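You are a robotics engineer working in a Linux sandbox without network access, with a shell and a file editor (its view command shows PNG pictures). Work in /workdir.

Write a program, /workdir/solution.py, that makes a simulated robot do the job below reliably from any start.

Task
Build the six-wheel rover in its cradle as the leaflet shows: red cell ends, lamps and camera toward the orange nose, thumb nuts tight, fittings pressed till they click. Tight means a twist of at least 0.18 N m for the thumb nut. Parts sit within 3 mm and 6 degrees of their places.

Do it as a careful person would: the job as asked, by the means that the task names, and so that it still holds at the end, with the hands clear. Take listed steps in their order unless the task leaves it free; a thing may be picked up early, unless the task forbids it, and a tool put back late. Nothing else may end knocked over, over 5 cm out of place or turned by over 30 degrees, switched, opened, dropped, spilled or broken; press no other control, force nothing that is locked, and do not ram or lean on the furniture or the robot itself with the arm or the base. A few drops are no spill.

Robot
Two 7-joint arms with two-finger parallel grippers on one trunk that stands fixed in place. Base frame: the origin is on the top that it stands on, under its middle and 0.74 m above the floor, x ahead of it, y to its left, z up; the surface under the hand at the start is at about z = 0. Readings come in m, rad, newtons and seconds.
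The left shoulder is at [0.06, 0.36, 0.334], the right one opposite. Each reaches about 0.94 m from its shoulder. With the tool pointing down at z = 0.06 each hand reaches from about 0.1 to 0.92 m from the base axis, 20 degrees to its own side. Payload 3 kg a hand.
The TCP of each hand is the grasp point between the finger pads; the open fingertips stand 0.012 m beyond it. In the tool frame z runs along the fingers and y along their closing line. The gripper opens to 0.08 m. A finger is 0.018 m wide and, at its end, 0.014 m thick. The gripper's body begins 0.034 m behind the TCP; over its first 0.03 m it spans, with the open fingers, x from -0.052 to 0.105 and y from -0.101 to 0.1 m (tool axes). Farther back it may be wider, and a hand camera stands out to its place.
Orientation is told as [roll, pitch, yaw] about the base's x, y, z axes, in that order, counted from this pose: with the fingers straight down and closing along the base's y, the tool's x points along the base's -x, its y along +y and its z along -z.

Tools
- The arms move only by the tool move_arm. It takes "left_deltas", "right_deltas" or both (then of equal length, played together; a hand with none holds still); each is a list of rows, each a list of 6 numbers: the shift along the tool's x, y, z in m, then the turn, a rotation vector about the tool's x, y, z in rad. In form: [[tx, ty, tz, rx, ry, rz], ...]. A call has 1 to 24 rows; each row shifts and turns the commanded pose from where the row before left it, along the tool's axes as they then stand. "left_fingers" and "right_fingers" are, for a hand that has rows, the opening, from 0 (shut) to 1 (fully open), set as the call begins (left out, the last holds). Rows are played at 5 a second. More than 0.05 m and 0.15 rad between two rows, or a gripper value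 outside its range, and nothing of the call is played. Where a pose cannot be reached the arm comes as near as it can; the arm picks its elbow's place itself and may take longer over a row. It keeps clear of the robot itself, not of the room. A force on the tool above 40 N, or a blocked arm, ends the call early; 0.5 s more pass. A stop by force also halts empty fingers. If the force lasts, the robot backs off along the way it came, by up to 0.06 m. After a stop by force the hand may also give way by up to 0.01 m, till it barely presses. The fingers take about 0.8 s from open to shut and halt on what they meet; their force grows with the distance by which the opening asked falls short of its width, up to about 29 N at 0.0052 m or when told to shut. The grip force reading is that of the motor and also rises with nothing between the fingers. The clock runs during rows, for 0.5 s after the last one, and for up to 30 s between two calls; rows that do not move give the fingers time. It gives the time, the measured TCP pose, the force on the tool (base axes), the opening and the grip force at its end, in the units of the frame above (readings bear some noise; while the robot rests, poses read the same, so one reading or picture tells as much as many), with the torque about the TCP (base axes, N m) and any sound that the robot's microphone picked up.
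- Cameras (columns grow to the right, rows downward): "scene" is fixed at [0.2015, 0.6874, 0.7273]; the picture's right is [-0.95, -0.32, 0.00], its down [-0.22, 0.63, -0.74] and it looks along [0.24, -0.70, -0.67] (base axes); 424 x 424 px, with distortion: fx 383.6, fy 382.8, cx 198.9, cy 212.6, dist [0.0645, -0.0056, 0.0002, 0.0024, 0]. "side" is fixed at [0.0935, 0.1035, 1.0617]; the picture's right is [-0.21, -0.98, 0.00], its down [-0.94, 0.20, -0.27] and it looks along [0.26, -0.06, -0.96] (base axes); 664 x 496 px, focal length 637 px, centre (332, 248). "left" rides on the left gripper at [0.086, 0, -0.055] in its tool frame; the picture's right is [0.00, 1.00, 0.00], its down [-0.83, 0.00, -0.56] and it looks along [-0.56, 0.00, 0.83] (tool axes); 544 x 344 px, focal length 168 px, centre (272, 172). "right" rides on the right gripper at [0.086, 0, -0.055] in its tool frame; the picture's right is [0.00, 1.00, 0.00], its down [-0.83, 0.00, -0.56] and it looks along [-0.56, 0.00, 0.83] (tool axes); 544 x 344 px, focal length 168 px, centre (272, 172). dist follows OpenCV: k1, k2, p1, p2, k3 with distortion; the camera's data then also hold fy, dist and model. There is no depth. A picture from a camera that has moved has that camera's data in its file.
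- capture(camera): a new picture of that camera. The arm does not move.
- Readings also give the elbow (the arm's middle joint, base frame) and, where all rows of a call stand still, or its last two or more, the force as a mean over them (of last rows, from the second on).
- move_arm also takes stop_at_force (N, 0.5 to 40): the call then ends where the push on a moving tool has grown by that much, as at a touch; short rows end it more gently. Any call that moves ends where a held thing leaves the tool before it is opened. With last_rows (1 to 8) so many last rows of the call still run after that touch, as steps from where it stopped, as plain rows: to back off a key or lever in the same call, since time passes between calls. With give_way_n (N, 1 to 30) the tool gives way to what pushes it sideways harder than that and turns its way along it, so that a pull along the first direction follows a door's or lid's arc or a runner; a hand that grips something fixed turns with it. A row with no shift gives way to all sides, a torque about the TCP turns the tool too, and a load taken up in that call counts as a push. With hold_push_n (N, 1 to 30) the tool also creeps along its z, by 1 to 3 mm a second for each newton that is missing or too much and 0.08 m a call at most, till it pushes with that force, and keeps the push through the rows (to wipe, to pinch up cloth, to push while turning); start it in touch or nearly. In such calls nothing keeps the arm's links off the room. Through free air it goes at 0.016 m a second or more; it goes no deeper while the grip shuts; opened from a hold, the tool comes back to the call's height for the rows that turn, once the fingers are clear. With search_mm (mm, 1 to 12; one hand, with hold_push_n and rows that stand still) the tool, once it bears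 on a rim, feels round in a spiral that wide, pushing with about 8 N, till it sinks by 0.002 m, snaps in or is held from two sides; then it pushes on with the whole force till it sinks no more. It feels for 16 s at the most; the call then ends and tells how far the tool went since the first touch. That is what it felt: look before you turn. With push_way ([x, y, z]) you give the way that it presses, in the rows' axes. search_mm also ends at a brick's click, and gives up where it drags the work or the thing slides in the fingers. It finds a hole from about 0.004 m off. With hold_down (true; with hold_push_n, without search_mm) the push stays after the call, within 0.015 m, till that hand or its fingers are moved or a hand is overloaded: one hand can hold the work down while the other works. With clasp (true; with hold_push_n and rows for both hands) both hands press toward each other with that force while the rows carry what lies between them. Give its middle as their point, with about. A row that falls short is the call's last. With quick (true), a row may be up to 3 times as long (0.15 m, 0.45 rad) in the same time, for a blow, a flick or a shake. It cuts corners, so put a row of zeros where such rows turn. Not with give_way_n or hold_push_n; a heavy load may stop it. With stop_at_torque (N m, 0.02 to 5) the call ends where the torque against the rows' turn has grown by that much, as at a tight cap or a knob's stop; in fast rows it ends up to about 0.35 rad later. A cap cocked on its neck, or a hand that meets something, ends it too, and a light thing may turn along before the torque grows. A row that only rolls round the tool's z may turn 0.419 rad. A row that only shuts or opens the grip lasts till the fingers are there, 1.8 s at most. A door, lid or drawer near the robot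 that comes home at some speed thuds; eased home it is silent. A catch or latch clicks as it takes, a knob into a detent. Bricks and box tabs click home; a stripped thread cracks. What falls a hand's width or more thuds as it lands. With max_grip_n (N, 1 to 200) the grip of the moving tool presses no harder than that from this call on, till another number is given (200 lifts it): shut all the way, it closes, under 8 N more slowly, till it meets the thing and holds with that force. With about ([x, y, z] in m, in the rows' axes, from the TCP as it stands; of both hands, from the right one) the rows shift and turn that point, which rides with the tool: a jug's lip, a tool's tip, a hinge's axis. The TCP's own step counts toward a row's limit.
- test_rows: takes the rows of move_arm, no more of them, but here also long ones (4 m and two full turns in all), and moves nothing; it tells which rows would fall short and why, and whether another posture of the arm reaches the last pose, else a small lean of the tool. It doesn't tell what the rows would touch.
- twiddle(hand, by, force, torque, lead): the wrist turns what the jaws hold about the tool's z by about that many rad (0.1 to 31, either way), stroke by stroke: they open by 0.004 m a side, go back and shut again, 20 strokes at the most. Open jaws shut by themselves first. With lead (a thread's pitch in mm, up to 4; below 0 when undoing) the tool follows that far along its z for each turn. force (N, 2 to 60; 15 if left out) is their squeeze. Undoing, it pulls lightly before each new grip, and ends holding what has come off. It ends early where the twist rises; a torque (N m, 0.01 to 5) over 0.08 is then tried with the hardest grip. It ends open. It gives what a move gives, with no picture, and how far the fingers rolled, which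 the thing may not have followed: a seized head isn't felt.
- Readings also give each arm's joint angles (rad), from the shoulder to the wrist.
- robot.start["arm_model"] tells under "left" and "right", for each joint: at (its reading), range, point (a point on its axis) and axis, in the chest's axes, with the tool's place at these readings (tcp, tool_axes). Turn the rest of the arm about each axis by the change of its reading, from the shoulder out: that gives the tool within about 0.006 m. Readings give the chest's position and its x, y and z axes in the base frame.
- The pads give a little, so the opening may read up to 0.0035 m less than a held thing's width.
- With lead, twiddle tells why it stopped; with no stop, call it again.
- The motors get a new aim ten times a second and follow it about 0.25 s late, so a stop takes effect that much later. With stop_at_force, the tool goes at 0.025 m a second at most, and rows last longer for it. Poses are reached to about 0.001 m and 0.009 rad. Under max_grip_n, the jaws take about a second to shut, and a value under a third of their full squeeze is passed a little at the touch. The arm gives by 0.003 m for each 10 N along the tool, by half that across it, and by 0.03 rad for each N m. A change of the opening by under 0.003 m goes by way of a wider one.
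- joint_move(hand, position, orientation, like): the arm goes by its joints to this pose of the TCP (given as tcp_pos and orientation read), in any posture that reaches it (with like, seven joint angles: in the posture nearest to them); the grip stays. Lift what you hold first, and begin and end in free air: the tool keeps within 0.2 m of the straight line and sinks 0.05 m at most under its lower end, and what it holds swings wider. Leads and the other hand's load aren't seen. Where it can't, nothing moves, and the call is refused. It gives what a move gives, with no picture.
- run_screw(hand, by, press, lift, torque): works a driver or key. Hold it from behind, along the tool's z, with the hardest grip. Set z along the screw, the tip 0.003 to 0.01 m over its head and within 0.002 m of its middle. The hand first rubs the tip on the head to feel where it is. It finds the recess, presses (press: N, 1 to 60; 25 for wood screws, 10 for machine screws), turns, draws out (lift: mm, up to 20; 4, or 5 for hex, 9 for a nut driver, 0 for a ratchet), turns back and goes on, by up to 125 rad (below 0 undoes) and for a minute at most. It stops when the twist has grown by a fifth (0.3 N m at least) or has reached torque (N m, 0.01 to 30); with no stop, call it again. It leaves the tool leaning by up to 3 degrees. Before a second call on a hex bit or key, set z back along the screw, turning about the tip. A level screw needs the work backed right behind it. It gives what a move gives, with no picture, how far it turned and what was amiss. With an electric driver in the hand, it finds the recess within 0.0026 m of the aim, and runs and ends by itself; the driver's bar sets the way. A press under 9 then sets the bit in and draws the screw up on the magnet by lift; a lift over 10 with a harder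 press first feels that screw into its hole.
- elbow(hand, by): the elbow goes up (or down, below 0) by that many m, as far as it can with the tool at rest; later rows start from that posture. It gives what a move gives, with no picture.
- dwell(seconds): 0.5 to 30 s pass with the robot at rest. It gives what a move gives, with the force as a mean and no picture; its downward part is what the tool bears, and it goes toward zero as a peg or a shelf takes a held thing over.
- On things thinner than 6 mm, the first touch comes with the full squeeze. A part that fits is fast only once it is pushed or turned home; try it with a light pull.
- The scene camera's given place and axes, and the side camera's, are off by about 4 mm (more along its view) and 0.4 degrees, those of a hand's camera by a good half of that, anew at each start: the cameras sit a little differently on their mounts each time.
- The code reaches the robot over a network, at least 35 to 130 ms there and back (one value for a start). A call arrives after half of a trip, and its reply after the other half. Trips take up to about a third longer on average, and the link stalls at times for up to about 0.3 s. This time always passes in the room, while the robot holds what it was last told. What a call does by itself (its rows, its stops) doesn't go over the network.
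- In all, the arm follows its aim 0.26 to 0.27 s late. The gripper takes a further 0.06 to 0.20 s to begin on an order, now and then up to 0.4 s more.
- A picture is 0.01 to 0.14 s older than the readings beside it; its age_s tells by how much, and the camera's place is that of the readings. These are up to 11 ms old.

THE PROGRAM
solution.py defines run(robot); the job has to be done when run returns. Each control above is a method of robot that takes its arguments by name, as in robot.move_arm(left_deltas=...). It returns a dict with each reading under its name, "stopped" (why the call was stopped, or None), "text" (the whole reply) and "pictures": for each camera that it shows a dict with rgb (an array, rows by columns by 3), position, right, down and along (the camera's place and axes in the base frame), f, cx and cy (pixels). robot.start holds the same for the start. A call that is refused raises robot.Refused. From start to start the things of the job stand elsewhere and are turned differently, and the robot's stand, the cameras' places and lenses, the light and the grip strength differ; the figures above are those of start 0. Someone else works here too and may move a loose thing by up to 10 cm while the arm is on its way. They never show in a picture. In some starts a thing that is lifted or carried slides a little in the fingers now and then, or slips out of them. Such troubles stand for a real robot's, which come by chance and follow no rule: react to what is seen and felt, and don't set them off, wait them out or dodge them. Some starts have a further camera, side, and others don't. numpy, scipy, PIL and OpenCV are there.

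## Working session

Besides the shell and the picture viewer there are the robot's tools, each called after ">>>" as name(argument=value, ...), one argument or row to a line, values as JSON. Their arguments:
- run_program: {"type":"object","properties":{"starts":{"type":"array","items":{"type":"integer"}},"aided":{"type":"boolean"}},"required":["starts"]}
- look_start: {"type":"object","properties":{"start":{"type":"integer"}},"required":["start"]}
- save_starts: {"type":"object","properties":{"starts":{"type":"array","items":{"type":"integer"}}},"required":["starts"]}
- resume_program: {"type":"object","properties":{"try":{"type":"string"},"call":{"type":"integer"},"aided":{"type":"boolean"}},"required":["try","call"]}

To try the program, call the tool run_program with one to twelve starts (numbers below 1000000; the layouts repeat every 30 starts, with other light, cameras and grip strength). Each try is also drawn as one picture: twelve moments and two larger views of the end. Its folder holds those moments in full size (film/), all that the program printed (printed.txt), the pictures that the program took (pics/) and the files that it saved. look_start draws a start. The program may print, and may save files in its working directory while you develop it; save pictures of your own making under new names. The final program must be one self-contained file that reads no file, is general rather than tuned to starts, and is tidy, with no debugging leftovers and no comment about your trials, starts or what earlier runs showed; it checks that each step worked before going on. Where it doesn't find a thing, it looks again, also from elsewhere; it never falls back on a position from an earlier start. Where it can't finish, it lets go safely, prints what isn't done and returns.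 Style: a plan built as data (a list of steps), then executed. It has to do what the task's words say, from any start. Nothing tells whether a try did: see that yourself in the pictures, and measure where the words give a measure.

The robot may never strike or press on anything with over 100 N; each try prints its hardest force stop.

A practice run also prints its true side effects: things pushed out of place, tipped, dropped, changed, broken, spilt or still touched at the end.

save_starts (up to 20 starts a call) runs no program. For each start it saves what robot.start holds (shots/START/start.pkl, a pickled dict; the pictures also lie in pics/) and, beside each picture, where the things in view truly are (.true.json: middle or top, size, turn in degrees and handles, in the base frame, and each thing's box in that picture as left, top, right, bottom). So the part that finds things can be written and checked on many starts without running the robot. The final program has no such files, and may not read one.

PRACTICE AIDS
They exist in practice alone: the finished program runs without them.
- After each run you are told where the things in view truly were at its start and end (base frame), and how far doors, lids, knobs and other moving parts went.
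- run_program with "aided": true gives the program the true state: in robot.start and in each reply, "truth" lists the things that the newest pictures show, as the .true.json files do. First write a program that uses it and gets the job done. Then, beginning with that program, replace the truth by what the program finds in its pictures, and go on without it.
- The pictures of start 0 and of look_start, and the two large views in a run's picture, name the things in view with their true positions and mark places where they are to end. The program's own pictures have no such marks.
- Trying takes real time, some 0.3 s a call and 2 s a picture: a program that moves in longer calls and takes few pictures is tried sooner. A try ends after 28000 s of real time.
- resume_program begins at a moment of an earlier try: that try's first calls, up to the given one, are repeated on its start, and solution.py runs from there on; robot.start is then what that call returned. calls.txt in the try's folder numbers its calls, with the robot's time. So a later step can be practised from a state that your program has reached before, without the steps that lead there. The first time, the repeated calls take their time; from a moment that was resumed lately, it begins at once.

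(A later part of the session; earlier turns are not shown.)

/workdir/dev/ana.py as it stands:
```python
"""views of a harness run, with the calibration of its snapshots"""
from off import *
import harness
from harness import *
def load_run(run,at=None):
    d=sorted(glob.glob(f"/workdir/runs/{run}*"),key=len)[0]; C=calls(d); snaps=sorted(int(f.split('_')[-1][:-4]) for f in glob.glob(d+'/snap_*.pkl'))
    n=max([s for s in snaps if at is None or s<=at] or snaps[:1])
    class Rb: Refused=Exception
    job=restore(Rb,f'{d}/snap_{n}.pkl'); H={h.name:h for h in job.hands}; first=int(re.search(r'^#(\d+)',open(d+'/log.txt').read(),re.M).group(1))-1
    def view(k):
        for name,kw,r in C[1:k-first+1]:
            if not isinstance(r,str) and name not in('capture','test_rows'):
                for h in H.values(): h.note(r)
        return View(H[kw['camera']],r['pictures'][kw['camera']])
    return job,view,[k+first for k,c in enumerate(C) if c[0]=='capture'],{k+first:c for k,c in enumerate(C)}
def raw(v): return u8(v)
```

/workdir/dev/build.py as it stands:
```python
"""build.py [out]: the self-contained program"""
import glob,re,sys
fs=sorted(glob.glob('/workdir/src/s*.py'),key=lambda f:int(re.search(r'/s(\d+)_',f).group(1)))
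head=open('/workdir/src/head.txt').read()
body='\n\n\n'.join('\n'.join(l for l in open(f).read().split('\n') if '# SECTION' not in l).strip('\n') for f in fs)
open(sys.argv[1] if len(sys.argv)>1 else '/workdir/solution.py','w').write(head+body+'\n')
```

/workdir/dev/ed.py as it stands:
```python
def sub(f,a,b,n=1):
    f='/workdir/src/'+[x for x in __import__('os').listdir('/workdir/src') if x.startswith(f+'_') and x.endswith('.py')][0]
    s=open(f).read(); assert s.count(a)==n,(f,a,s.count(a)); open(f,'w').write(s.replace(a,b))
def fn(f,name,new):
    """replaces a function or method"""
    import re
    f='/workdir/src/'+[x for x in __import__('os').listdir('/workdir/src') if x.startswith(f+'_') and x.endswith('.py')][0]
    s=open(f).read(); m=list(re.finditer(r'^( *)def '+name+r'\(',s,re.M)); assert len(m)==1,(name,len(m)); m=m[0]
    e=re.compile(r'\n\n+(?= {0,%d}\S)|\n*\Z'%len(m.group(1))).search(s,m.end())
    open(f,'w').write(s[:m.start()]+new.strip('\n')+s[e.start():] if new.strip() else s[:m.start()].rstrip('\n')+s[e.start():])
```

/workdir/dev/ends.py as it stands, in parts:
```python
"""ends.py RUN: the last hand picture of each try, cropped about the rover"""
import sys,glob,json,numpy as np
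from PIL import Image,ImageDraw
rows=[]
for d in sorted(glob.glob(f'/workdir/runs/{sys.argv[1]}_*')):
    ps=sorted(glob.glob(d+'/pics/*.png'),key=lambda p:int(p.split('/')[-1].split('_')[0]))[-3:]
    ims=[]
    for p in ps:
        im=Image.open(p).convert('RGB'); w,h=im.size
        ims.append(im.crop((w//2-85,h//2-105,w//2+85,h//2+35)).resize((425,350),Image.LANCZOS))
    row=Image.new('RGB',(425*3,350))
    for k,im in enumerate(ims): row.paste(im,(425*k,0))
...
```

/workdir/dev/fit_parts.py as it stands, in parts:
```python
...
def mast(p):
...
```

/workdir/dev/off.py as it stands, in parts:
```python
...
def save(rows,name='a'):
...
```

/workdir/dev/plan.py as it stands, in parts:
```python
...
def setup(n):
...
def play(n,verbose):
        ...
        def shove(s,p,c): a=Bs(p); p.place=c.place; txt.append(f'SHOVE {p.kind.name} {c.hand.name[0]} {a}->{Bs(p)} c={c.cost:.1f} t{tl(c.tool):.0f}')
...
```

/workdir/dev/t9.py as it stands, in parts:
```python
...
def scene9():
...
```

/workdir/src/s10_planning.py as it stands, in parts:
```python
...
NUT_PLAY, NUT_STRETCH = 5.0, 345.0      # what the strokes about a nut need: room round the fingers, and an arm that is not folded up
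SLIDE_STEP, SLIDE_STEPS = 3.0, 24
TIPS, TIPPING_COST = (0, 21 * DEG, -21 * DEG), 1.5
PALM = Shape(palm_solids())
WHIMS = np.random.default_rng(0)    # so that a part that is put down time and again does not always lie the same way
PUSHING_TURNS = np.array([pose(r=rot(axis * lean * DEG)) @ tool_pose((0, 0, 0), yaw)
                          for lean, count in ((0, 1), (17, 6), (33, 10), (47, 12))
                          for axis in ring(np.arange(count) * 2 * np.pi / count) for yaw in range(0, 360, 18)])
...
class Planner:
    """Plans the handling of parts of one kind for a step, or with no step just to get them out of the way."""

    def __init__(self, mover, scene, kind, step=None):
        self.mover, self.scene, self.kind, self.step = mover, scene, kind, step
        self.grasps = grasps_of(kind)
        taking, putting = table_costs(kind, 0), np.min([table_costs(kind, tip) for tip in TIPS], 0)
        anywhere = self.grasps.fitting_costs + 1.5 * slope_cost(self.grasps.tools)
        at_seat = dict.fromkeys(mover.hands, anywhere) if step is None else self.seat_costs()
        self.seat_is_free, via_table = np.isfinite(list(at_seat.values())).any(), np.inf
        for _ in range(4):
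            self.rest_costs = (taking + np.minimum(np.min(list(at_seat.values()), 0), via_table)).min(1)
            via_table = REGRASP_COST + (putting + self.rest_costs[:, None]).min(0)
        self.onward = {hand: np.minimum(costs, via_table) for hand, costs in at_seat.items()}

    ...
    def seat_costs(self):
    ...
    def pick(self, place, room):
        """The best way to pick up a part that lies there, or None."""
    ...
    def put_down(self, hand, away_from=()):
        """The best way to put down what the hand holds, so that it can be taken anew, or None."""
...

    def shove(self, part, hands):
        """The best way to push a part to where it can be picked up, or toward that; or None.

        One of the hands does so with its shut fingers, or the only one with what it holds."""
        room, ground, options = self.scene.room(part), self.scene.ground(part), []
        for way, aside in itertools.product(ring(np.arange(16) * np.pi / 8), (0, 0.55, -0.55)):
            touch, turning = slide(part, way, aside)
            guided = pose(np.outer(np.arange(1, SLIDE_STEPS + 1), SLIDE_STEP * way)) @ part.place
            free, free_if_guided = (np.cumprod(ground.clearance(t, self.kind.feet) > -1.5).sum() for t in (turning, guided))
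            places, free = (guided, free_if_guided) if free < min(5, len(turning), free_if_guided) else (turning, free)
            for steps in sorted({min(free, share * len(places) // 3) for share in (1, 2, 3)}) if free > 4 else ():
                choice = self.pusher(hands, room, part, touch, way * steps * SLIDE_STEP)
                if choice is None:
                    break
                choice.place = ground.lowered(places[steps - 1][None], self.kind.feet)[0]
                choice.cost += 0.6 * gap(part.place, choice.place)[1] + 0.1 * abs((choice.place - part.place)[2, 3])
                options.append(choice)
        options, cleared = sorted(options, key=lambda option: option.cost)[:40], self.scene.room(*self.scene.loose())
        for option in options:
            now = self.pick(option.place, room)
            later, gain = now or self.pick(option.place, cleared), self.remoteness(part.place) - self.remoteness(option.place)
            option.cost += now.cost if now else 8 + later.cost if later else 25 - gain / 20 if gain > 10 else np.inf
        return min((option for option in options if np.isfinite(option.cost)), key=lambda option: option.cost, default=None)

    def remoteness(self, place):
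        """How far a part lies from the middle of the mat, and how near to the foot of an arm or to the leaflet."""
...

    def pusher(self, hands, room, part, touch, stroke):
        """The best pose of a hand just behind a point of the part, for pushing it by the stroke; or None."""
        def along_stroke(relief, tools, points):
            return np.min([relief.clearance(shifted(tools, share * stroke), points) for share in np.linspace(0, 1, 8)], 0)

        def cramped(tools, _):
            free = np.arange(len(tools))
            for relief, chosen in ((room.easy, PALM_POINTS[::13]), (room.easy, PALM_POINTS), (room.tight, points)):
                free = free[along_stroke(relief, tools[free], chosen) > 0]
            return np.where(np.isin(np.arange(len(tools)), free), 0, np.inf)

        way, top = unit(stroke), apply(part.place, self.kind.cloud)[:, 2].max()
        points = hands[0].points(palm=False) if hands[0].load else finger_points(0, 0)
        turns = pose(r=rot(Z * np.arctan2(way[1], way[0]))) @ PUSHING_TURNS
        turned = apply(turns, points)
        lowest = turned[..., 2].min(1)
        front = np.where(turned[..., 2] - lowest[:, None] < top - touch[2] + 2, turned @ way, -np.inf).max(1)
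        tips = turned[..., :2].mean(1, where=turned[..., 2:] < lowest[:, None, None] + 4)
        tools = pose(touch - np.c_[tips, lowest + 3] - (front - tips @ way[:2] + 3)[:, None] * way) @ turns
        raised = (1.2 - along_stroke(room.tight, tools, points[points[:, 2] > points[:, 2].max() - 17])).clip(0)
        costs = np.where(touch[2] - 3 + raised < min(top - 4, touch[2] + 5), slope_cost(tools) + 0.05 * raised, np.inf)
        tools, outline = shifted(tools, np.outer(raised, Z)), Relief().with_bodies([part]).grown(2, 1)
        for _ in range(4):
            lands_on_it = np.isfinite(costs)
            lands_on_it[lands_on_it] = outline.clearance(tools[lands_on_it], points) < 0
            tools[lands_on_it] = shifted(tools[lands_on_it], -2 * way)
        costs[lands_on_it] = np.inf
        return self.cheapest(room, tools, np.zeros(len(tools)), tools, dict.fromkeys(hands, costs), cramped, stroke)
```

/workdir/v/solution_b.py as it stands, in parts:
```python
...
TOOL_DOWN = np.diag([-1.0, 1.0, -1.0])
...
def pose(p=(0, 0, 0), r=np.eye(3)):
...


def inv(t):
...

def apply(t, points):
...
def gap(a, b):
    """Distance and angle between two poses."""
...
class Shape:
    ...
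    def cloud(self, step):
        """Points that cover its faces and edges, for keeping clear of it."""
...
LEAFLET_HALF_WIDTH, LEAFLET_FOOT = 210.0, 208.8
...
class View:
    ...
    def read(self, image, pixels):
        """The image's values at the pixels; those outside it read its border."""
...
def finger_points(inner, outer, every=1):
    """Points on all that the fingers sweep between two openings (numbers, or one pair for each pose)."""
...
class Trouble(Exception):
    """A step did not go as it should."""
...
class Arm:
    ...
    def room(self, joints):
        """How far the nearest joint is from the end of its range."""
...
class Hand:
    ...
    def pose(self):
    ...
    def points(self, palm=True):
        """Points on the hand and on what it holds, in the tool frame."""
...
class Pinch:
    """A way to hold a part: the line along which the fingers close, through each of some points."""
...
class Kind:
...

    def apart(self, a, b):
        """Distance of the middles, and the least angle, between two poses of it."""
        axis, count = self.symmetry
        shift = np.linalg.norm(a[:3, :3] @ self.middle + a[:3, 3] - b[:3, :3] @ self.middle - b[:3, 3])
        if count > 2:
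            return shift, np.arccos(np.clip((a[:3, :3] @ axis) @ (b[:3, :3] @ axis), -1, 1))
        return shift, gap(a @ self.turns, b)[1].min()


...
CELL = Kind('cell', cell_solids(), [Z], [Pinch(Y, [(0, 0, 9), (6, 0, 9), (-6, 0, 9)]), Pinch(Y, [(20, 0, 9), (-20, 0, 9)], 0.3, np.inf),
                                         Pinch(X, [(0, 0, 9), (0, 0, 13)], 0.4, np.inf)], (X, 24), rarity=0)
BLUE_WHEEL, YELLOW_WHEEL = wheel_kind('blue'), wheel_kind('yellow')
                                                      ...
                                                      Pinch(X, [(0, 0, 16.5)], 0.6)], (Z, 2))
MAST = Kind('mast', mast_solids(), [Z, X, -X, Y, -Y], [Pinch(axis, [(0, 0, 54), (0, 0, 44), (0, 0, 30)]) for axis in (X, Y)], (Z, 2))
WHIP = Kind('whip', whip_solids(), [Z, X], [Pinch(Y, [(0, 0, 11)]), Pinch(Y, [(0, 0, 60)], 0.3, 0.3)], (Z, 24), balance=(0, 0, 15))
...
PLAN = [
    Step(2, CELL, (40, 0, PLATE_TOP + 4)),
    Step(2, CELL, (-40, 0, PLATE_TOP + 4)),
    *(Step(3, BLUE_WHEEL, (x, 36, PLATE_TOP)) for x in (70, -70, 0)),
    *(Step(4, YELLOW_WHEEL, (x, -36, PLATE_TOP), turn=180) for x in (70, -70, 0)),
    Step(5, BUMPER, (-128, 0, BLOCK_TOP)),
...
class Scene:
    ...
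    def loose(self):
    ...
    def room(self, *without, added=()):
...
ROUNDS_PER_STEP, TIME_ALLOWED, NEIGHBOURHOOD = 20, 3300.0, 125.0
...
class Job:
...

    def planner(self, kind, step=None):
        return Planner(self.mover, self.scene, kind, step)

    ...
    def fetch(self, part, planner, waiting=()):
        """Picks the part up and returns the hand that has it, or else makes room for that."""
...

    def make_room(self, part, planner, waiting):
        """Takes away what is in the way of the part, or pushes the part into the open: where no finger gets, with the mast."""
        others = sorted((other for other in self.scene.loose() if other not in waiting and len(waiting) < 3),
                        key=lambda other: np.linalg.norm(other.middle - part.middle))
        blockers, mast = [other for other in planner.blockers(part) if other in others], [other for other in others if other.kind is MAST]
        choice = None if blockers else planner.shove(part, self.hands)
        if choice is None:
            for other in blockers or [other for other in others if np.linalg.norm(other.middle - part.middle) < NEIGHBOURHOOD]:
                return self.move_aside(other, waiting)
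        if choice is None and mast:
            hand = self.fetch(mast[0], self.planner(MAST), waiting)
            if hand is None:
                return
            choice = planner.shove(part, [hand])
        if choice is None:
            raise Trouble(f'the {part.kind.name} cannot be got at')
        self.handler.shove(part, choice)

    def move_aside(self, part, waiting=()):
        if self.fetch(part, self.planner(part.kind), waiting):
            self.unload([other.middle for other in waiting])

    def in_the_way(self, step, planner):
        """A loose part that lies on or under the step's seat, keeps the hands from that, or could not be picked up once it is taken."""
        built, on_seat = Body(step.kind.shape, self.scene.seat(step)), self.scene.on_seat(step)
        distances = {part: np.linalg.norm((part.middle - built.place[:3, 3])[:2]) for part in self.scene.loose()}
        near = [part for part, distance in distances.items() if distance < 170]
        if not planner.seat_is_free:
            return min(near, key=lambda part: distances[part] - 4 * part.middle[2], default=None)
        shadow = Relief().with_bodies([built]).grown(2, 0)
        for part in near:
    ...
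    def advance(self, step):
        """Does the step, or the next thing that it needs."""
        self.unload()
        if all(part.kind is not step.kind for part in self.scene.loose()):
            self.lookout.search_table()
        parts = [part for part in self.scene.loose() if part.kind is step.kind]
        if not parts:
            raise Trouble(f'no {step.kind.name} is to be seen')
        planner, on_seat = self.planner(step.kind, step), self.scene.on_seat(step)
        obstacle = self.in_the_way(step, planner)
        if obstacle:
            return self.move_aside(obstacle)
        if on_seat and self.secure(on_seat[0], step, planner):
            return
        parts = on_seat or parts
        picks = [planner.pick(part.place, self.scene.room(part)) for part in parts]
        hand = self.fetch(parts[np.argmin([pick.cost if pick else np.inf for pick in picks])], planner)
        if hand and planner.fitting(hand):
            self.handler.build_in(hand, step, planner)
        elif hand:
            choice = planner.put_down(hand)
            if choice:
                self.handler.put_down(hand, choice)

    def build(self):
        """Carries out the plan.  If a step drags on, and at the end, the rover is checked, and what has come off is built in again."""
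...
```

```bash
cd /workdir; cp -r src v/src_042; cat > dev/e14.py <<'E'
from ed import *
sub('s7',"[Pinch(axis, [(0, 0, 54), (0, 0, 44), (0, 0, 30)]) for axis in (X, Y)], (Z, 2))",
 "[Pinch(X, [(0, 0, 54), (0, 0, 44), (0, 0, 30)]),\n                                                       Pinch(Y, [(0, 0, 54), (0, 0, 44), (0, 0, 30)]), Pinch(Y, [(0, 0, 70)], 0.4)], (Z, 2))")
sub('s10',"((0, 1), (17, 6), (33, 10), (47, 12))","((0, 1), (17, 6), (33, 10), (47, 12), (59, 14))")
sub('s10',"WHIMS = np","""POKER_HOLD = pose(70 * Z, TOOL_DOWN)    # in which the mast reaches farthest, to push with
FINGERTIPS, POKER = finger_points(0, 0), np.r_[finger_points(11, 11), apply(inv(POKER_HOLD), MAST.shape.cloud(5))]
WHIMS = np""")
sub('s10','''    """Plans the handling of parts of one kind for a step, or with no step just to get them out of the way."""

    def __init__(self, mover, scene, kind, step=None):''','''    """Plans the handling of parts of one kind: for a step, for a hand to poke with, or else just to get them out of the way."""

    def __init__(self, mover, scene, kind, step=None, poking_hand=None):''')
sub('s10','''        at_seat = dict.fromkeys(mover.hands, anywhere) if step is None else self.seat_costs()
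''','''        at_seat = dict.fromkeys(mover.hands, anywhere) if step is None else self.seat_costs()
        if poking_hand:
            shift, turn = gap(kind.turns[:, None] @ self.grasps.tools, POKER_HOLD)
            at_seat = {hand: (shift / 3 + 8 * turn).min(0) + 5 * (hand is not poking_hand) for hand in mover.hands}
''')
sub('s10','''    def shove(self, part, hands):
        """The best way to push a part to where it can be picked up, or toward that; or None.

        One of the hands does so with its shut fingers, or the only one with what it holds."""''','''    def shove(self, part, hands, points):
        """The best way for one of the hands to push a part to where it can be picked up, or toward that; or None.

        The points, in the tool's frame, lie on what it pushes with."""''')
sub('s10',"choice = self.pusher(hands, room, part, touch,","choice = self.pusher(hands, points, room, part, touch,")
sub('s10',"def pusher(self, hands, room, part, touch, stroke):","def pusher(self, hands, points, room, part, touch, stroke):")
sub('s10',"        points = hands[0].points(palm=False) if hands[0].load else finger_points(0, 0)\n","")
sub('s10',"""                choice.cost += 0.6 * gap(part.place, choice.place)[1] + 0.1 * abs((choice.place - part.place)[2, 3])
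""","""                choice.cost += 0.6 * gap(part.place, choice.place)[1] + 0.1 * abs((choice.place - part.place)[2, 3])
                choice.cost += ROLLING_COST * self.kind.rolls(part.place, way)
""")
sub('s10',"SLIDE_STEP, SLIDE_STEPS = 3.0, 24","SLIDE_STEP, SLIDE_STEPS, ROLLING_COST = 3.0, 24, 2.0")
sub('s7',"    def apart(self, a, b):",'''    def rolls(self, place, way):
        """How likely it is to roll off, from 0 to 1, if it lies so and is pushed this way."""
        axis, count = self.symmetry
        axis = place[:3, :3] @ axis
        return (count > 2 and abs(axis[2]) < 0.7) * (1 - (axis @ way) ** 2)

    def apart(self, a, b):''')
sub('s12',"""    def planner(self, kind, step=None):
        return Planner(self.mover, self.scene, kind, step)""","""    def planner(self, kind, step=None, poking_hand=None):
        return Planner(self.mover, self.scene, kind, step, poking_hand)""")
sub('s12',"planner.shove(part, self.hands)\n","planner.shove(part, self.hands, FINGERTIPS)\n")
sub('s12',"""        if choice is None and mast:
            hand = self.fetch(mast[0], self.planner(MAST), waiting)
            if hand is None:
                return
            choice = planner.shove(part, [hand])
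""","""        poke = planner.shove(part, self.hands, POKER) if choice is None and mast else None
        if poke:
            hand = self.fetch(mast[0], self.planner(MAST, poking_hand=poke.hand), waiting)
            if hand is None:
                return
            choice = planner.shove(part, [hand], hand.points(palm=False))
""")
E
cd dev; python e14.py; cat > t9b.py <<'E'
from t9 import *
import plan
mode=sys.argv[1]
if mode=='end':
    job,c,m=scene9(); plan.setup=lambda n:job
    done=PLAN[0]; del PLAN[2:]; del PLAN[0]
else: del PLAN[2:]
plan.play(9,True)
E
(timeout 400 python t9b.py end > ../v/t9_end.txt 2>&1 &); timeout 400 python t9b.py start | cut -c1-900; sleep 20; cat ../v/t9_end.txt | cut -c1-900
```

```text
 9 cell 2s [ r [268, 154] c=0.4 t10 w=18 s80] fit 0.1 t10
Traceback (most recent call last):
  File "/workdir/dev/t9b.py", line 8, in <module>
    plan.play(9,True)
    ~~~~~~~~~^^^^^^^^
  File "/workdir/dev/plan.py", line 37, in play
    try: job.advance(st)
         ~~~~~~~~~~~^^^^
  File "/workdir/src/s12_job.py", line 133, in advance
    hand = self.fetch(parts[np.argmin([pick.cost if pick else np.inf for pick in picks])], planner)
  File "/workdir/src/s12_job.py", line 54, in fetch
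    return self.make_room(part, planner, (*waiting, part))
           ~~~~~~~~~~~~~~^^^^^^^^^^^^^^^^^^^^^^^^^^^^^^^^^
  File "/workdir/src/s12_job.py", line 72, in make_room
    hand = self.fetch(mast[0], self.planner(MAST, poking_hand=poke.hand), waiting)
                               ~~~~~~~~~~~~^^^^^^^^^^^^^^^^^^^^^^^^^^^^^
  File "/workdir/src/s12_job.py", line 21, in planner
    return Planner(self.mover, self.scene, kind, step, poking_hand)
  File "/workdir/src/s10_planning.py", line 154, in __init__
    shift, turn = gap(kind.turns[:, None] @ self.grasps.tools, POKER_HOLD)
                  ~~~^^^^^^^^^^^^^^^^^^^^^^^^^^^^^^^^^^^^^^^^^^^^^^^^^^^^^
  File "/workdir/src/s1_geometry.py", line 65, in gap
    x = untwist(inv(a) @ b)
  File "/workdir/src/s1_geometry.py", line 60, in untwist
    return np.concatenate([t[..., :3, 3], rotvec(t[..., :3, :3])], -1)
                                          ~~~~~~^^^^^^^^^^^^^^^^
  File "/workdir/src/s1_geometry.py", line 31, in rotvec
    return Rotation.from_matrix(matrix).as_rotvec()
           ~~~~~~~~~~~~~~~~~~~~^^^^^^^^
  File "scipy/spatial/transform/_rotation.pyx", line 1128, in scipy.spatial.transform._rotation.Rotation.from_matrix
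ValueError: Expected `matrix` to have shape (3, 3) or (N, 3, 3), got (2, 880, 3, 3)
Traceback (most recent call last):
  File "/workdir/dev/t9b.py", line 8, in <module>
    plan.play(9,True)
    ~~~~~~~~~^^^^^^^^
  File "/workdir/dev/plan.py", line 37, in play
    try: job.advance(st)
         ~~~~~~~~~~~^^^^
  File "/workdir/src/s12_job.py", line 133, in advance
    hand = self.fetch(parts[np.argmin([pick.cost if pick else np.inf for pick in picks])], planner)
  File "/workdir/src/s12_job.py", line 54, in fetch
    return self.make_room(part, planner, (*waiting, part))
           ~~~~~~~~~~~~~~^^^^^^^^^^^^^^^^^^^^^^^^^^^^^^^^^
  File "/workdir/src/s12_job.py", line 72, in make_room
    hand = self.fetch(mast[0], self.planner(MAST, poking_hand=poke.hand), waiting)
                               ~~~~~~~~~~~~^^^^^^^^^^^^^^^^^^^^^^^^^^^^^
  File "/workdir/src/s12_job.py", line 21, in planner
    return Planner(self.mover, self.scene, kind, step, poking_hand)
  File "/workdir/src/s10_planning.py", line 154, in __init__
    shift, turn = gap(kind.turns[:, None] @ self.grasps.tools, POKER_HOLD)
                  ~~~^^^^^^^^^^^^^^^^^^^^^^^^^^^^^^^^^^^^^^^^^^^^^^^^^^^^^
  File "/workdir/src/s1_geometry.py", line 65, in gap
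    x = untwist(inv(a) @ b)
  File "/workdir/src/s1_geometry.py", line 60, in untwist
    return np.concatenate([t[..., :3, 3], rotvec(t[..., :3, :3])], -1)
                                          ~~~~~~^^^^^^^^^^^^^^^^
  File "/workdir/src/s1_geometry.py", line 31, in rotvec
    return Rotation.from_matrix(matrix).as_rotvec()
           ~~~~~~~~~~~~~~~~~~~~^^^^^^^^
  File "scipy/spatial/transform/_rotation.pyx", line 1128, in scipy.spatial.transform._rotation.Rotation.from_matrix
ValueError: Expected `matrix` to have shape (3, 3) or (N, 3, 3), got (2, 880, 3, 3)
```

```bash
cd /workdir/dev; python - <<'E'
from ed import *
sub('s10',"gap(kind.turns[:, None] @ self.grasps.tools, POKER_HOLD)","gap(self.grasps.tools, POKER_HOLD)")
sub('s10',"{hand: (shift / 3 + 8 * turn).min(0) + 5 *","{hand: shift / 3 + 8 * turn + 5 *")
E
(timeout 400 python t9b.py end > ../v/t9_end.txt 2>&1 &); timeout 400 python t9b.py start | cut -c1-900; while pgrep -f t9b.py >/dev/null; do sleep 2; done; cat ../v/t9_end.txt | cut -c1-900
```

```text
 9 cell 2s [ r [268, 154] c=0.4 t10 w=18 s80] fit 0.1 t10
 9 cell 70s [yellow wheel r [313, 398] c=0.6 t1 w=18 s22]  put [161, 155] t0 [mast r [500, -130] c=0.5 t1 w=11 s160] SHOVE cell r [198, 393]->[175, 385] c=14.4 t17  put [149, 17] t0 [yellow wheel r [222, 271] c=1.0 t13 w=57 s20]  put [485, -142] t10 [ r [175, 385] c=5.9 t29 w=18 s3] TIP put [254, 332] t9 [ r [254, 332] c=0.5 t0 w=18 s18] fit 0.0 t0
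9 04 72s
 9 cell 90s [mast r [149, 17] c=0.4 t0 w=11 s37] SHOVE cell r [158, 386]->[165, 433] c=25.9 t33  put [149, 17] t0 [mast l [149, 17] c=0.6 t0 w=11 s53] SHOVE cell l [165, 433]->[143, 520] c=5.4 t47  put [149, 17] t0 [ l [143, 520] c=2.2 t30 w=18 s0] fit 0.5 t30
9 2 90s
```

```bash
cd /workdir/dev; cat > t9c.py <<'E'
from plan import *
import s10_planning as P
job=setup(9); sc=job.scene; B=job.hands[0].base
near=lambda k,xy:min((p for p in sc.parts if p.kind is k),key=lambda p:np.linalg.norm(apply(inv(B),p.middle)[:2]-xy))
c=near(CELL,(198,394)); sc.parts.remove(near(YELLOW_WHEEL,(313,397)))
if sys.argv[1]=='b': sc.parts.remove(near(YELLOW_WHEEL,(222,272)))
pl=job.planner(CELL,PLAN[1]); allc=[]
old=Planner.pusher
def pusher(s,*a):
    r=old(s,*a)
    if r: allc.append(r)
    return r
Planner.pusher=pusher
for name,pts in (('fingers',FINGERTIPS),('poker',POKER)):
    allc.clear(); best=pl.shove(c,job.hands,pts); print(name,len(allc))
    for o in sorted(allc,key=lambda o:o.cost):
        if o.cost>8 or o is best: print('  %.1f'%o.cost,o.hand.name,I(inv(B)[:3,:3]@o.stroke)[:2],'->',I(apply(inv(B)@o.place,CELL.middle)),'t%.0f'%tl(o.tool),'gain %.0f'%(pl.remoteness(c.place)-pl.remoteness(o.place)))
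E
(python t9c.py b > ../v/t9c.txt &) ; python t9c.py a | head -24; while pgrep -f t9c.py >/dev/null; do sleep 1; done; echo; head -24 ../v/t9c.txt
```

```text
fingers 0
poker 97
  14.4 right [-22, -9] -> [175, 385, 15] t17 gain -51
  24.3 right [15, 0] -> [213, 391, 16] t33 gain 35
  24.4 right [11, 11] -> [213, 411, 15] t33 gain 28
  24.7 right [13, 13] -> [212, 403, 15] t33 gain 29
  24.8 right [14, 6] -> [211, 399, 15] t33 gain 28
  24.8 right [14, 6] -> [212, 398, 15] t33 gain 30
  25.0 right [14, -6] -> [212, 390, 15] t33 gain 33
  25.4 right [10, 25] -> [212, 413, 16] t33 gain 25
  25.4 right [9, 22] -> [210, 411, 15] t33 gain 22
  26.1 right [9, 22] -> [207, 419, 15] t33 gain 13
  inf right [-22, 9] -> [177, 395, 15] t17 gain -51
  inf right [-22, 9] -> [178, 402, 15] t33 gain -51
  inf right [-22, 9] -> [179, 391, 15] t17 gain -44
  inf right [-24, 0] -> [175, 389, 15] t17 gain -53
  inf right [-48, 0] -> [153, 382, 15] t33 gain -103
  inf right [-72, 0] -> [135, 374, 15] t33 gain -144
  inf right [-24, 0] -> [162, 397, 15] t33 gain -85
  inf right [-48, 0] -> [130, 406, 15] t33 gain -161
  inf right [-24, 0] -> [175, 388, 15] t17 gain -53
  inf right [-48, 0] -> [154, 382, 15] t33 gain -102
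  inf right [-72, 0] -> [136, 373, 15] t33 gain -142
  inf right [-22, -9] -> [176, 383, 15] t17 gain -49

fingers 2
  inf right [0, 24] -> [197, 414, 15] t47 gain -9
  inf right [-22, 9] -> [177, 395, 15] t47 gain -51
poker 103
  6.4 right [-22, -9] -> [175, 385, 15] t17 gain -51
  24.3 right [15, 0] -> [213, 391, 16] t33 gain 35
  24.4 right [11, 11] -> [213, 411, 15] t33 gain 28
  24.4 right [14, 6] -> [212, 397, 15] t47 gain 32
  24.7 right [13, 13] -> [212, 403, 15] t33 gain 29
  24.8 right [14, 6] -> [211, 399, 15] t33 gain 28
  24.8 right [14, 6] -> [212, 398, 15] t33 gain 30
  25.0 right [14, -6] -> [212, 390, 15] t33 gain 33
  25.4 right [10, 25] -> [212, 413, 16] t33 gain 25
  25.4 right [9, 22] -> [210, 411, 15] t33 gain 22
  26.1 right [9, 22] -> [207, 419, 15] t33 gain 13
  inf right [-22, 9] -> [177, 395, 15] t17 gain -51
  inf right [-22, 9] -> [178, 402, 15] t33 gain -51
  inf right [-22, 9] -> [179, 391, 15] t17 gain -44
  inf right [-24, 0] -> [175, 389, 15] t17 gain -53
  inf right [-48, 0] -> [153, 382, 15] t33 gain -103
  inf right [-72, 0] -> [135, 374, 15] t33 gain -144
  inf right [-24, 0] -> [162, 397, 15] t33 gain -85
  inf right [-48, 0] -> [130, 406, 15] t33 gain -161
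  inf right [-24, 0] -> [175, 388, 15] t17 gain -53
```

```bash
cd /workdir/dev; python - <<'E'
from ed import *
sub('s10',"""            option.cost += now.cost if now else 8 + later.cost if later else 25 - gain / 20 if gain > 10 else np.inf
""","""            option.cost += now.cost if now else 8 + later.cost if later else 25 - gain / 20 if gain > 10 else np.inf
            option.cost += max(0, min(self.to_foot(part.place), FOOT_ZONE) - self.to_foot(option.place))
""")
fn('s10','remoteness','''
    def to_foot(self, place):
        """How far a part lies from the nearer foot of an arm."""
        middle = apply(place, self.kind.middle)
        return min(np.linalg.norm((middle - apply(hand.base, hand.arm.points[0]))[:2]) for hand in self.mover.hands)

    def remoteness(self, place):
        """How far a part lies from the middle of the mat, and how near to the foot of an arm or to the leaflet."""
        middle = apply(place, self.kind.middle)
        to_leaflet = np.hypot(max(0, abs(middle[0]) - LEAFLET_HALF_WIDTH), max(0, LEAFLET_FOOT - middle[1]))
        return np.linalg.norm(middle) + 2 * max(0, 220 - self.to_foot(place)) + 2 * max(0, 90 - to_leaflet)
''')
sub('s10',"TIPS, TIPPING_COST =","FOOT_ZONE = 150.0       # within this of an arm's foot, a hand hardly gets at a part\nTIPS, TIPPING_COST =")
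E
(timeout 300 python plan.py q 2 20 > ../v/t2.txt 2>&1 &); timeout 300 python t9b.py start | cut -c1-1200; while pgrep -f plan.py >/dev/null; do sleep 2; done; cat ../v/t2.txt | cut -c1-420
```

```text
 9 cell 2s [ r [268, 154] c=0.4 t10 w=18 s80] fit 0.1 t10
 9 cell 183s [yellow wheel r [313, 398] c=0.6 t1 w=18 s22]  put [161, 155] t0 [mast r [500, -130] c=0.5 t1 w=11 s160] SHOVE cell r [198, 393]->[213, 391] c=24.3 t33  put [149, 17] t0 [yellow wheel r [222, 271] c=1.0 t13 w=57 s20]  put [485, -142] t10 [mast r [149, 17] c=0.4 t0 w=11 s38] SHOVE cell r [213, 391]->[223, 402] c=25.0 t33  put [149, 17] t0 [mast r [149, 17] c=0.4 t0 w=11 s38] SHOVE cell r [223, 402]->[216, 385] c=5.3 t33  put [149, 17] t0 [ r [216, 385] c=3.4 t49 w=64 s14]  put [131, -55] t25 [ r [131, -55] c=0.9 t0 w=18 s14] fit 0.1 t0
9 06 185s
 2 cell 95s [yellow wheel r [214, 296] c=0.4 t9 w=34 s11]  put [131, 95] t0 [mast r [500, -130] c=0.4 t0 w=11 s160] SHOVE cell r [230, 414]->[279, 392] c=19.8 t33  put [503, -196] t0 SHOVE cell r [279, 392]->[242, 370] c=2.8 t33 [ r [242, 370] c=1.3 t16 w=18 s3] fit 0.2 t10
 2 yellow wheel 2s [ l [655, 371] c=6.0 t30 w=18 s182]  put [149, 38] t35 [ r [149, 38] c=3.9 t35 w=18 s35]  put [131, -151] t55 [ l [131, -151] c=0.9 t25 w=18 s32] fit 0.5 t20
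 2 lamp bar 2s [ r [194, 206] c=4.8 t0 w=56 s19]  put [131, 119] t0 [ r [131, 119] c=3.8 t20 w=56 s12] TIP put [134, 113] t49 [ r [134, 113] c=0.1 t10 w=56 s43] fit 0.1 t10
2 1300001212000000000 114s
 20 yellow wheel 83s [mast r [449, -80] c=0.5 t0 w=11 s154] SHOVE yellow wheel r [171, 424]->[196, 475] c=22.7 t47  put [540, -299] t0 [mast r [540, -299] c=1.6 t0 w=11 s156] SHOVE yellow wheel r [196, 475]->[205, 477] c=25.5 t33  put [540, -299] t0 [mast r [540, -299] c=1.6 t0 w=11 s156] TROUBLE the yellow wheel cannot be got at FAILED
20 0100001900001200000 100s
```

```bash
cd /workdir/dev; python - <<'E'
from ed import *
sub('s10',"""                choice.cost += ROLLING_COST * self.kind.rolls(part.place, way)
""","""                choice.cost += ROLLING_COST * self.kind.rolls(part.place, way)
                choice.cost += max(0, min(self.to_foot(part.place), FOOT_ZONE) - self.to_foot(choice.place))
""")
s=open('/workdir/src/s10_planning.py').read()
a=s.index("        options, cleared = sorted(options"); b=s.index("    def to_foot(")
s=s[:a]+'''        cleared, least, best = self.scene.room(*self.scene.loose()), np.inf, None
        for option in sorted(options, key=lambda option: option.cost):
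            if option.cost > least - 0.5:
                break
            now = self.pick(option.place, room)
            later, gain = now or self.pick(option.place, cleared), self.remoteness(part.place) - self.remoteness(option.place)
            option.cost += now.cost if now else 8 + later.cost if later else 25 - gain / 20 if gain > 10 else np.inf
            if option.cost < least:
                least, best = option.cost, option
        return best

'''+s[b:]
open('/workdir/src/s10_planning.py','w').write(s)
fn('s12','make_room','''
    def make_room(self, part, planner, waiting):
        """Takes away what is in the way of the part, or pushes the part into the open."""
        others = sorted((other for other in self.scene.loose() if other not in waiting and len(waiting) < 3),
                        key=lambda other: np.linalg.norm(other.middle - part.middle))
        blockers, masts = [other for other in planner.blockers(part) if other in others], [other for other in others if other.kind is MAST]
        choice = None if blockers else planner.shove(part, self.hands, FINGERTIPS)
        if choice:
            return self.handler.shove(part, choice)
        for other in blockers or [other for other in others if np.linalg.norm(other.middle - part.middle) < NEIGHBOURHOOD]:
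            return self.move_aside(other, waiting)
        choice = planner.shove(part, self.hands, POKER) if masts else None
        if choice is None:
            raise Trouble(f'the {part.kind.name} cannot be got at')
        self.poke(part, planner, masts[0], self.planner(MAST, poking_hand=choice.hand), waiting)

    def poke(self, part, planner, mast, mast_planner, waiting):
        """Pushes the part with the mast, which reaches where no finger gets."""
        hand = self.fetch(mast, mast_planner, waiting)
        choice = hand and planner.shove(part, [hand], hand.points(palm=False))
        if choice:
            self.handler.shove(part, choice)
        elif hand:
            self.put_down_to_take_anew(hand, mast_planner)

    def put_down_to_take_anew(self, hand, planner):
        choice = planner.put_down(hand)
        if choice:
            self.handler.put_down(hand, choice)
''')
sub('s12',"""        elif hand:
            choice = planner.put_down(hand)
            if choice:
                self.handler.put_down(hand, choice)

    def build""","""        elif hand:
            self.put_down_to_take_anew(hand, planner)

    def build""")
E
(timeout 300 python plan.py q 20 > ../v/t2.txt 2>&1 &); timeout 300 python plan.py q 2 18 | cut -c1-420; while pgrep -f plan.py >/dev/null; do sleep 2; done; cat ../v/t2.txt | cut -c1-620
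```

```text
 2 cell 87s [yellow wheel r [214, 296] c=0.4 t9 w=34 s11]  put [131, 95] t0 [mast r [500, -130] c=0.4 t0 w=11 s160] SHOVE cell r [230, 414]->[269, 352] c=2.4 t33  put [503, -196] t0 [ r [269, 352] c=0.5 t9 w=18 s12] fit 0.1 t10
 2 yellow wheel 2s [ l [655, 371] c=6.0 t30 w=18 s182]  put [149, 38] t35 [ r [149, 38] c=3.9 t35 w=18 s35]  put [131, -151] t55 [ l [131, -151] c=0.9 t25 w=18 s32] fit 0.5 t20
 2 lamp bar 2s [ r [194, 206] c=4.8 t0 w=56 s19]  put [131, 119] t0 [ r [131, 119] c=3.8 t20 w=56 s12] TIP put [134, 113] t49 [ r [134, 113] c=0.1 t10 w=56 s43] fit 0.1 t10
2 1200001212000000000 106s
 18 thumb nut 31s SHOVE thumb nut l [461, 400]->[461, 328] c=7.5 t33 [ l [461, 328] c=7.2 t39 w=24 s147] TIP put [416, 314] t19 [ r [416, 314] c=3.9 t20 w=24 s95] TIP put [191, 137] t49 [ r [191, 137] c=0.0 t0 w=24 s59] fit 0.0 t0
18 1100000010003000000 42s
 20 yellow wheel 60s [mast l [449, -80] c=0.5 t0 w=11 s182] SHOVE yellow wheel l [171, 424]->[183, 404] c=4.6 t59  put [390, -104] t0 [ r [183, 404] c=3.0 t31 w=57 s8]  put [540, -299] t0 [ r [540, -299] c=0.4 t20 w=34 s131] fit 0.2 t10
 20 canister 6s [ r [138, 38] c=3.2 t15 w=25 s14]  put [135, 139] t0 [ r [135, 139] c=2.8 t0 w=25 s26]  put [135, 139] t0 [ r [135, 139] c=2.8 t0 w=25 s26]  put [87, 166] t0 [ r [87, 166] c=2.0 t40 w=25 s41] fit 1.3 t50
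20 0100001200001300000 86s
```

```bash
cd /workdir; python dev/build.py; cp solution.py v/solution_c.py; python -c "import solution" && awk 'length>140' solution.py; python dev/ends.py 042; python - <<'E'
from PIL import Image
im=Image.open('/workdir/v/a.png'); o=Image.new('RGB',(1275,700)); o.paste(im.crop((0,0,1275,700))); o.resize((956,525)).save('/workdir/v/a.png')
E
```

```text
(no output)
```

View /workdir/v/a.png

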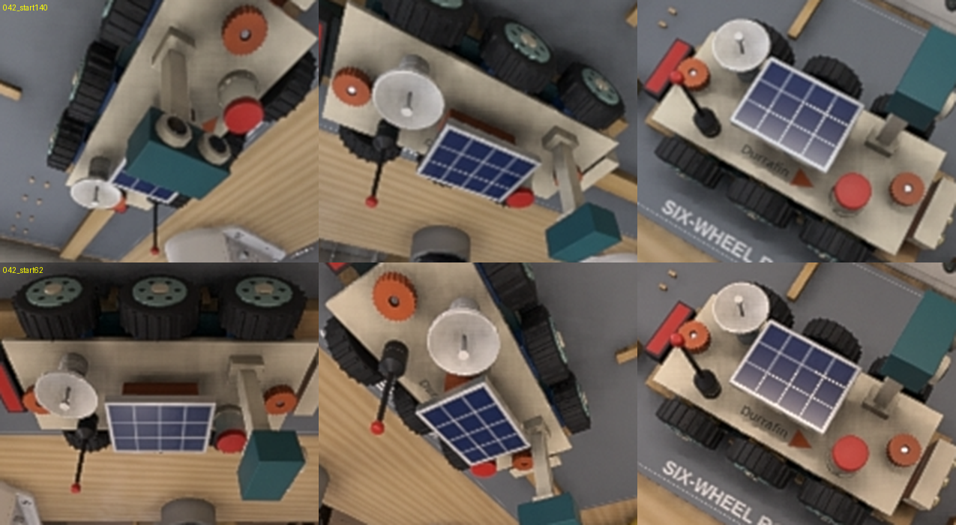

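>>> run_program(
  starts=[129,178],
)

```text
start 129: the program ran to its end; ended at 3162 s after 1612 calls; force stops 1, the hardest at 40 N; side effects: none; picture: runs/043_start129/film.png
truly, at the start (base frame, m): rover deck middle [0.495, 0.05, 0.036], turned -90.0 degrees; sample canister middle [0.561, -0.259, 0.017], turned 176.0 degrees; green cell middle [0.269, 0.154, 0.019], turned 34.0 degrees; green cell middle [0.198, 0.394, 0.014], turned 22.0 degrees; yellow wheel unit middle [0.314, 0.253, 0.039], turned -90.0 degrees; yellow wheel unit middle [0.222, 0.271, 0.039], turned 80.0 degrees; yellow wheel unit middle [0.314, 0.397, 0.039], turned -90.0 degrees; blue wheel unit middle [0.461, -0.25, 0.039], turned 86.0 degrees; blue wheel unit middle [0.382, -0.165, 0.039], turned 152.0 degrees; blue wheel unit middle [0.231, -0.171, 0.039], turned -122.0 degrees; headlamp bar middle [0.269, 0.048, 0.019], turned -122.0 degrees; rear bumper middle [0.583, 0.371, 0.008], turned -147.0 degrees; thumb nut middle [0.474, 0.391, 0.017], turned 24.0 degrees; thumb nut middle [0.428, 0.318, 0.017], turned -69.0 degrees; camera mast middle [0.5, -0.13, 0.055], turned -90.0 degrees; rover camera middle [0.201, -0.099, 0.012], turned 180.0 degrees
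truly, at the end (base frame, m): rover deck middle [0.355, 0.047, 0.082], turned -90.0 degrees; sample canister middle [0.328, -0.013, 0.087], turned 53.0 degrees; green cell middle [0.354, 0.006, 0.053], turned -91.0 degrees; green cell middle [0.355, 0.086, 0.052], turned -91.0 degrees; yellow wheel unit middle [0.307, -0.024, 0.053], turned -90.0 degrees; yellow wheel unit middle [0.307, 0.046, 0.053], turned -90.0 degrees; yellow wheel unit middle [0.307, 0.117, 0.053], turned -91.0 degrees; blue wheel unit middle [0.402, 0.046, 0.049], turned -90.0 degrees; blue wheel unit middle [0.401, -0.024, 0.048], turned -90.0 degrees; blue wheel unit middle [0.402, 0.116, 0.049], turned -90.0 degrees; headlamp bar middle [0.354, -0.082, 0.06], turned -91.0 degrees; rear bumper middle [0.355, 0.174, 0.059], turned -91.0 degrees; thumb nut middle [0.355, -0.05, 0.076], turned 43.0 degrees; thumb nut middle [0.356, 0.142, 0.076], turned -31.0 degrees; camera mast middle [0.385, -0.015, 0.113], turned -90.0 degrees; rover camera middle [0.387, -0.015, 0.161], turned -90.0 degrees
 blue wheel at x = 70 mm.
In step 3, blue wheel at x = -70 mm: the left hand did not arrive (stopped in row 1 (left hand): the held thing left the tool; the commanded pose is now the measured one).
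Done: step 3, blue wheel at x = -70 mm.
In step 3, blue wheel at x = 0 mm: the left hand was stopped (stopped (left hand): the held thing left the tool; the commanded pose is now the measured one).
Done: step 3, blue wheel at x = 0 mm.
Done: step 4, yellow wheel at x = 70 mm.
Done: step 4, yellow wheel at x = -70 mm.
Done: step 4, yellow wheel at x = 0 mm.
Done: step 5, bumper at x = -128 mm.
In step 5, lamp bar at x = 128 mm: the left hand did not arrive (stopped in row 2 (left hand): the held thing left the tool; the commanded pose is now the measured one).
In step 5, lamp bar at x = 128 mm: the lamp bar does not go in.
In step 5, lamp bar at x = 128 mm: the right hand was stopped: stopped in row 1 (right hand): the held thing left the tool; the commanded pose is now the measured one.
In step 5, lamp bar at x = 128 mm: the lamp bar has slid in the fingers.
Done: step 5, lamp bar at x = 128 mm.
Done: step 6, deck at x = 0 mm.
In step 7, thumb nut at x = 96 mm: the fingers shut to 0 mm on the thumb nut.
In step 7, thumb nut at x = 96 mm: the thumb nut is not where it was.
Done: step 7, thumb nut at x = 96 mm.
In step 7, thumb nut at x = -96 mm: the thumb nut does not go in.
In step 7, thumb nut at x = -96 mm: the right hand did not arrive (stopped in row 1 (right hand): the force on the tool changed by as much as was asked; the commanded pose now lies on the row's line, as far along as the tool got).
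In step 7, thumb nut at x = -96 mm: the fingers did not get down to the thumb nut.
In step 7, thumb nut at x = -96 mm: the fingers did not get down to the thumb nut.
Done: step 7, thumb nut at x = -96 mm.
In step 8, canister at x = 60 mm: the right hand did not arrive (stopped in row 1 (right hand): the force on the tool changed by as much as was asked; the commanded pose now lies on the row's line, as far along as the tool got).
In step 8, canister at x = 60 mm: the canister does not go in.
Done: step 8, canister at x = 60 mm.
In step 8, solar panel at x = 0 mm: the right hand was stopped: stopped in row 1 (right hand): the held thing left the tool; the commanded pose is now the measured one.
Done: step 8, solar panel at x = 0 mm.
Done: step 9, dish at x = -64 mm.
Done: step 9, whip at x = -64 mm.
Done: step 9, mast at x = 62 mm.
Done: step 10, camera at x = 0 mm.

start 178: the program ran to its end; ended at 1365 s after 678 calls; force stops 0; side effects: none; picture: runs/043_start178/film.png
truly, at the start (base frame, m): rover deck middle [0.479, 0.028, 0.036], turned 92.0 degrees; sample canister middle [0.387, -0.368, 0.017], turned -147.0 degrees; green cell middle [0.296, 0.253, 0.019], turned -101.0 degrees; green cell middle [0.407, 0.197, 0.019], turned 130.0 degrees; yellow wheel unit middle [0.197, 0.23, 0.023], turned 162.0 degrees; yellow wheel unit middle [0.251, 0.085, 0.039], turned -62.0 degrees; yellow wheel unit middle [0.313, 0.397, 0.039], turned -90.0 degrees; blue wheel unit middle [0.189, 0.028, 0.025], turned -119.0 degrees; blue wheel unit middle [0.371, -0.169, 0.039], turned -88.0 degrees; blue wheel unit middle [0.294, -0.332, 0.039], turned 42.0 degrees; headlamp bar middle [0.238, -0.219, 0.019], turned 1.0 degrees; rear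 bumper middle [0.226, 0.392, 0.018], turned 47.0 degrees; thumb nut middle [0.433, 0.303, 0.017], turned 18.0 degrees; thumb nut middle [0.523, 0.325, 0.017], turned -1.0 degrees; camera mast middle [0.5, -0.13, 0.055], turned -90.0 degrees; rover camera middle [0.485, -0.362, 0.011], turned -176.0 degrees
truly, at the end (base frame, m): rover deck middle [0.349, 0.05, 0.079], turned -90.0 degrees; sample canister middle [0.321, -0.01, 0.083], turned -152.0 degrees; green cell middle [0.35, 0.09, 0.049], turned -90.0 degrees; green cell middle [0.349, 0.01, 0.049], turned -90.0 degrees; yellow wheel unit middle [0.302, 0.051, 0.048], turned -91.0 degrees; yellow wheel unit middle [0.302, -0.02, 0.048], turned -90.0 degrees; yellow wheel unit middle [0.302, 0.121, 0.048], turned -90.0 degrees; blue wheel unit middle [0.397, 0.05, 0.048], turned -90.0 degrees; blue wheel unit middle [0.397, -0.02, 0.048], turned -90.0 degrees; blue wheel unit middle [0.397, 0.12, 0.048], turned -90.0 degrees; headlamp bar middle [0.349, -0.078, 0.057], turned -89.0 degrees; rear bumper middle [0.35, 0.178, 0.056], turned 91.0 degrees; thumb nut middle [0.349, -0.046, 0.074], turned -4.0 degrees; thumb nut middle [0.35, 0.146, 0.074], turned -16.0 degrees; camera mast middle [0.377, -0.012, 0.112], turned -90.0 degrees; rover camera middle [0.377, -0.012, 0.16], turned -90.0 degrees
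Done: step 2, cell at x = 40 mm.
Done: step 2, cell at x = -40 mm.
Done: step 3, blue wheel at x = 70 mm.
Done: step 3, blue wheel at x = -70 mm.
In step 3, blue wheel at x = 0 mm: the blue wheel is not where it was.
Done: step 3, blue wheel at x = 0 mm.
Done: step 4, yellow wheel at x = 70 mm.
Done: step 4, yellow wheel at x = -70 mm.
Done: step 4, yellow wheel at x = 0 mm.
Done: step 5, bumper at x = -128 mm.
Done: step 5, lamp bar at x = 128 mm.
Done: step 6, deck at x = 0 mm.
Done: step 7, thumb nut at x = 96 mm.
Done: step 7, thumb nut at x = -96 mm.
Done: step 8, canister at x = 60 mm.
Done: step 8, solar panel at x = 0 mm.
Done: step 9, dish at x = -64 mm.
Done: step 9, whip at x = -64 mm.
Done: step 9, mast at x = 62 mm.
Done: step 10, camera at x = 0 mm.
```

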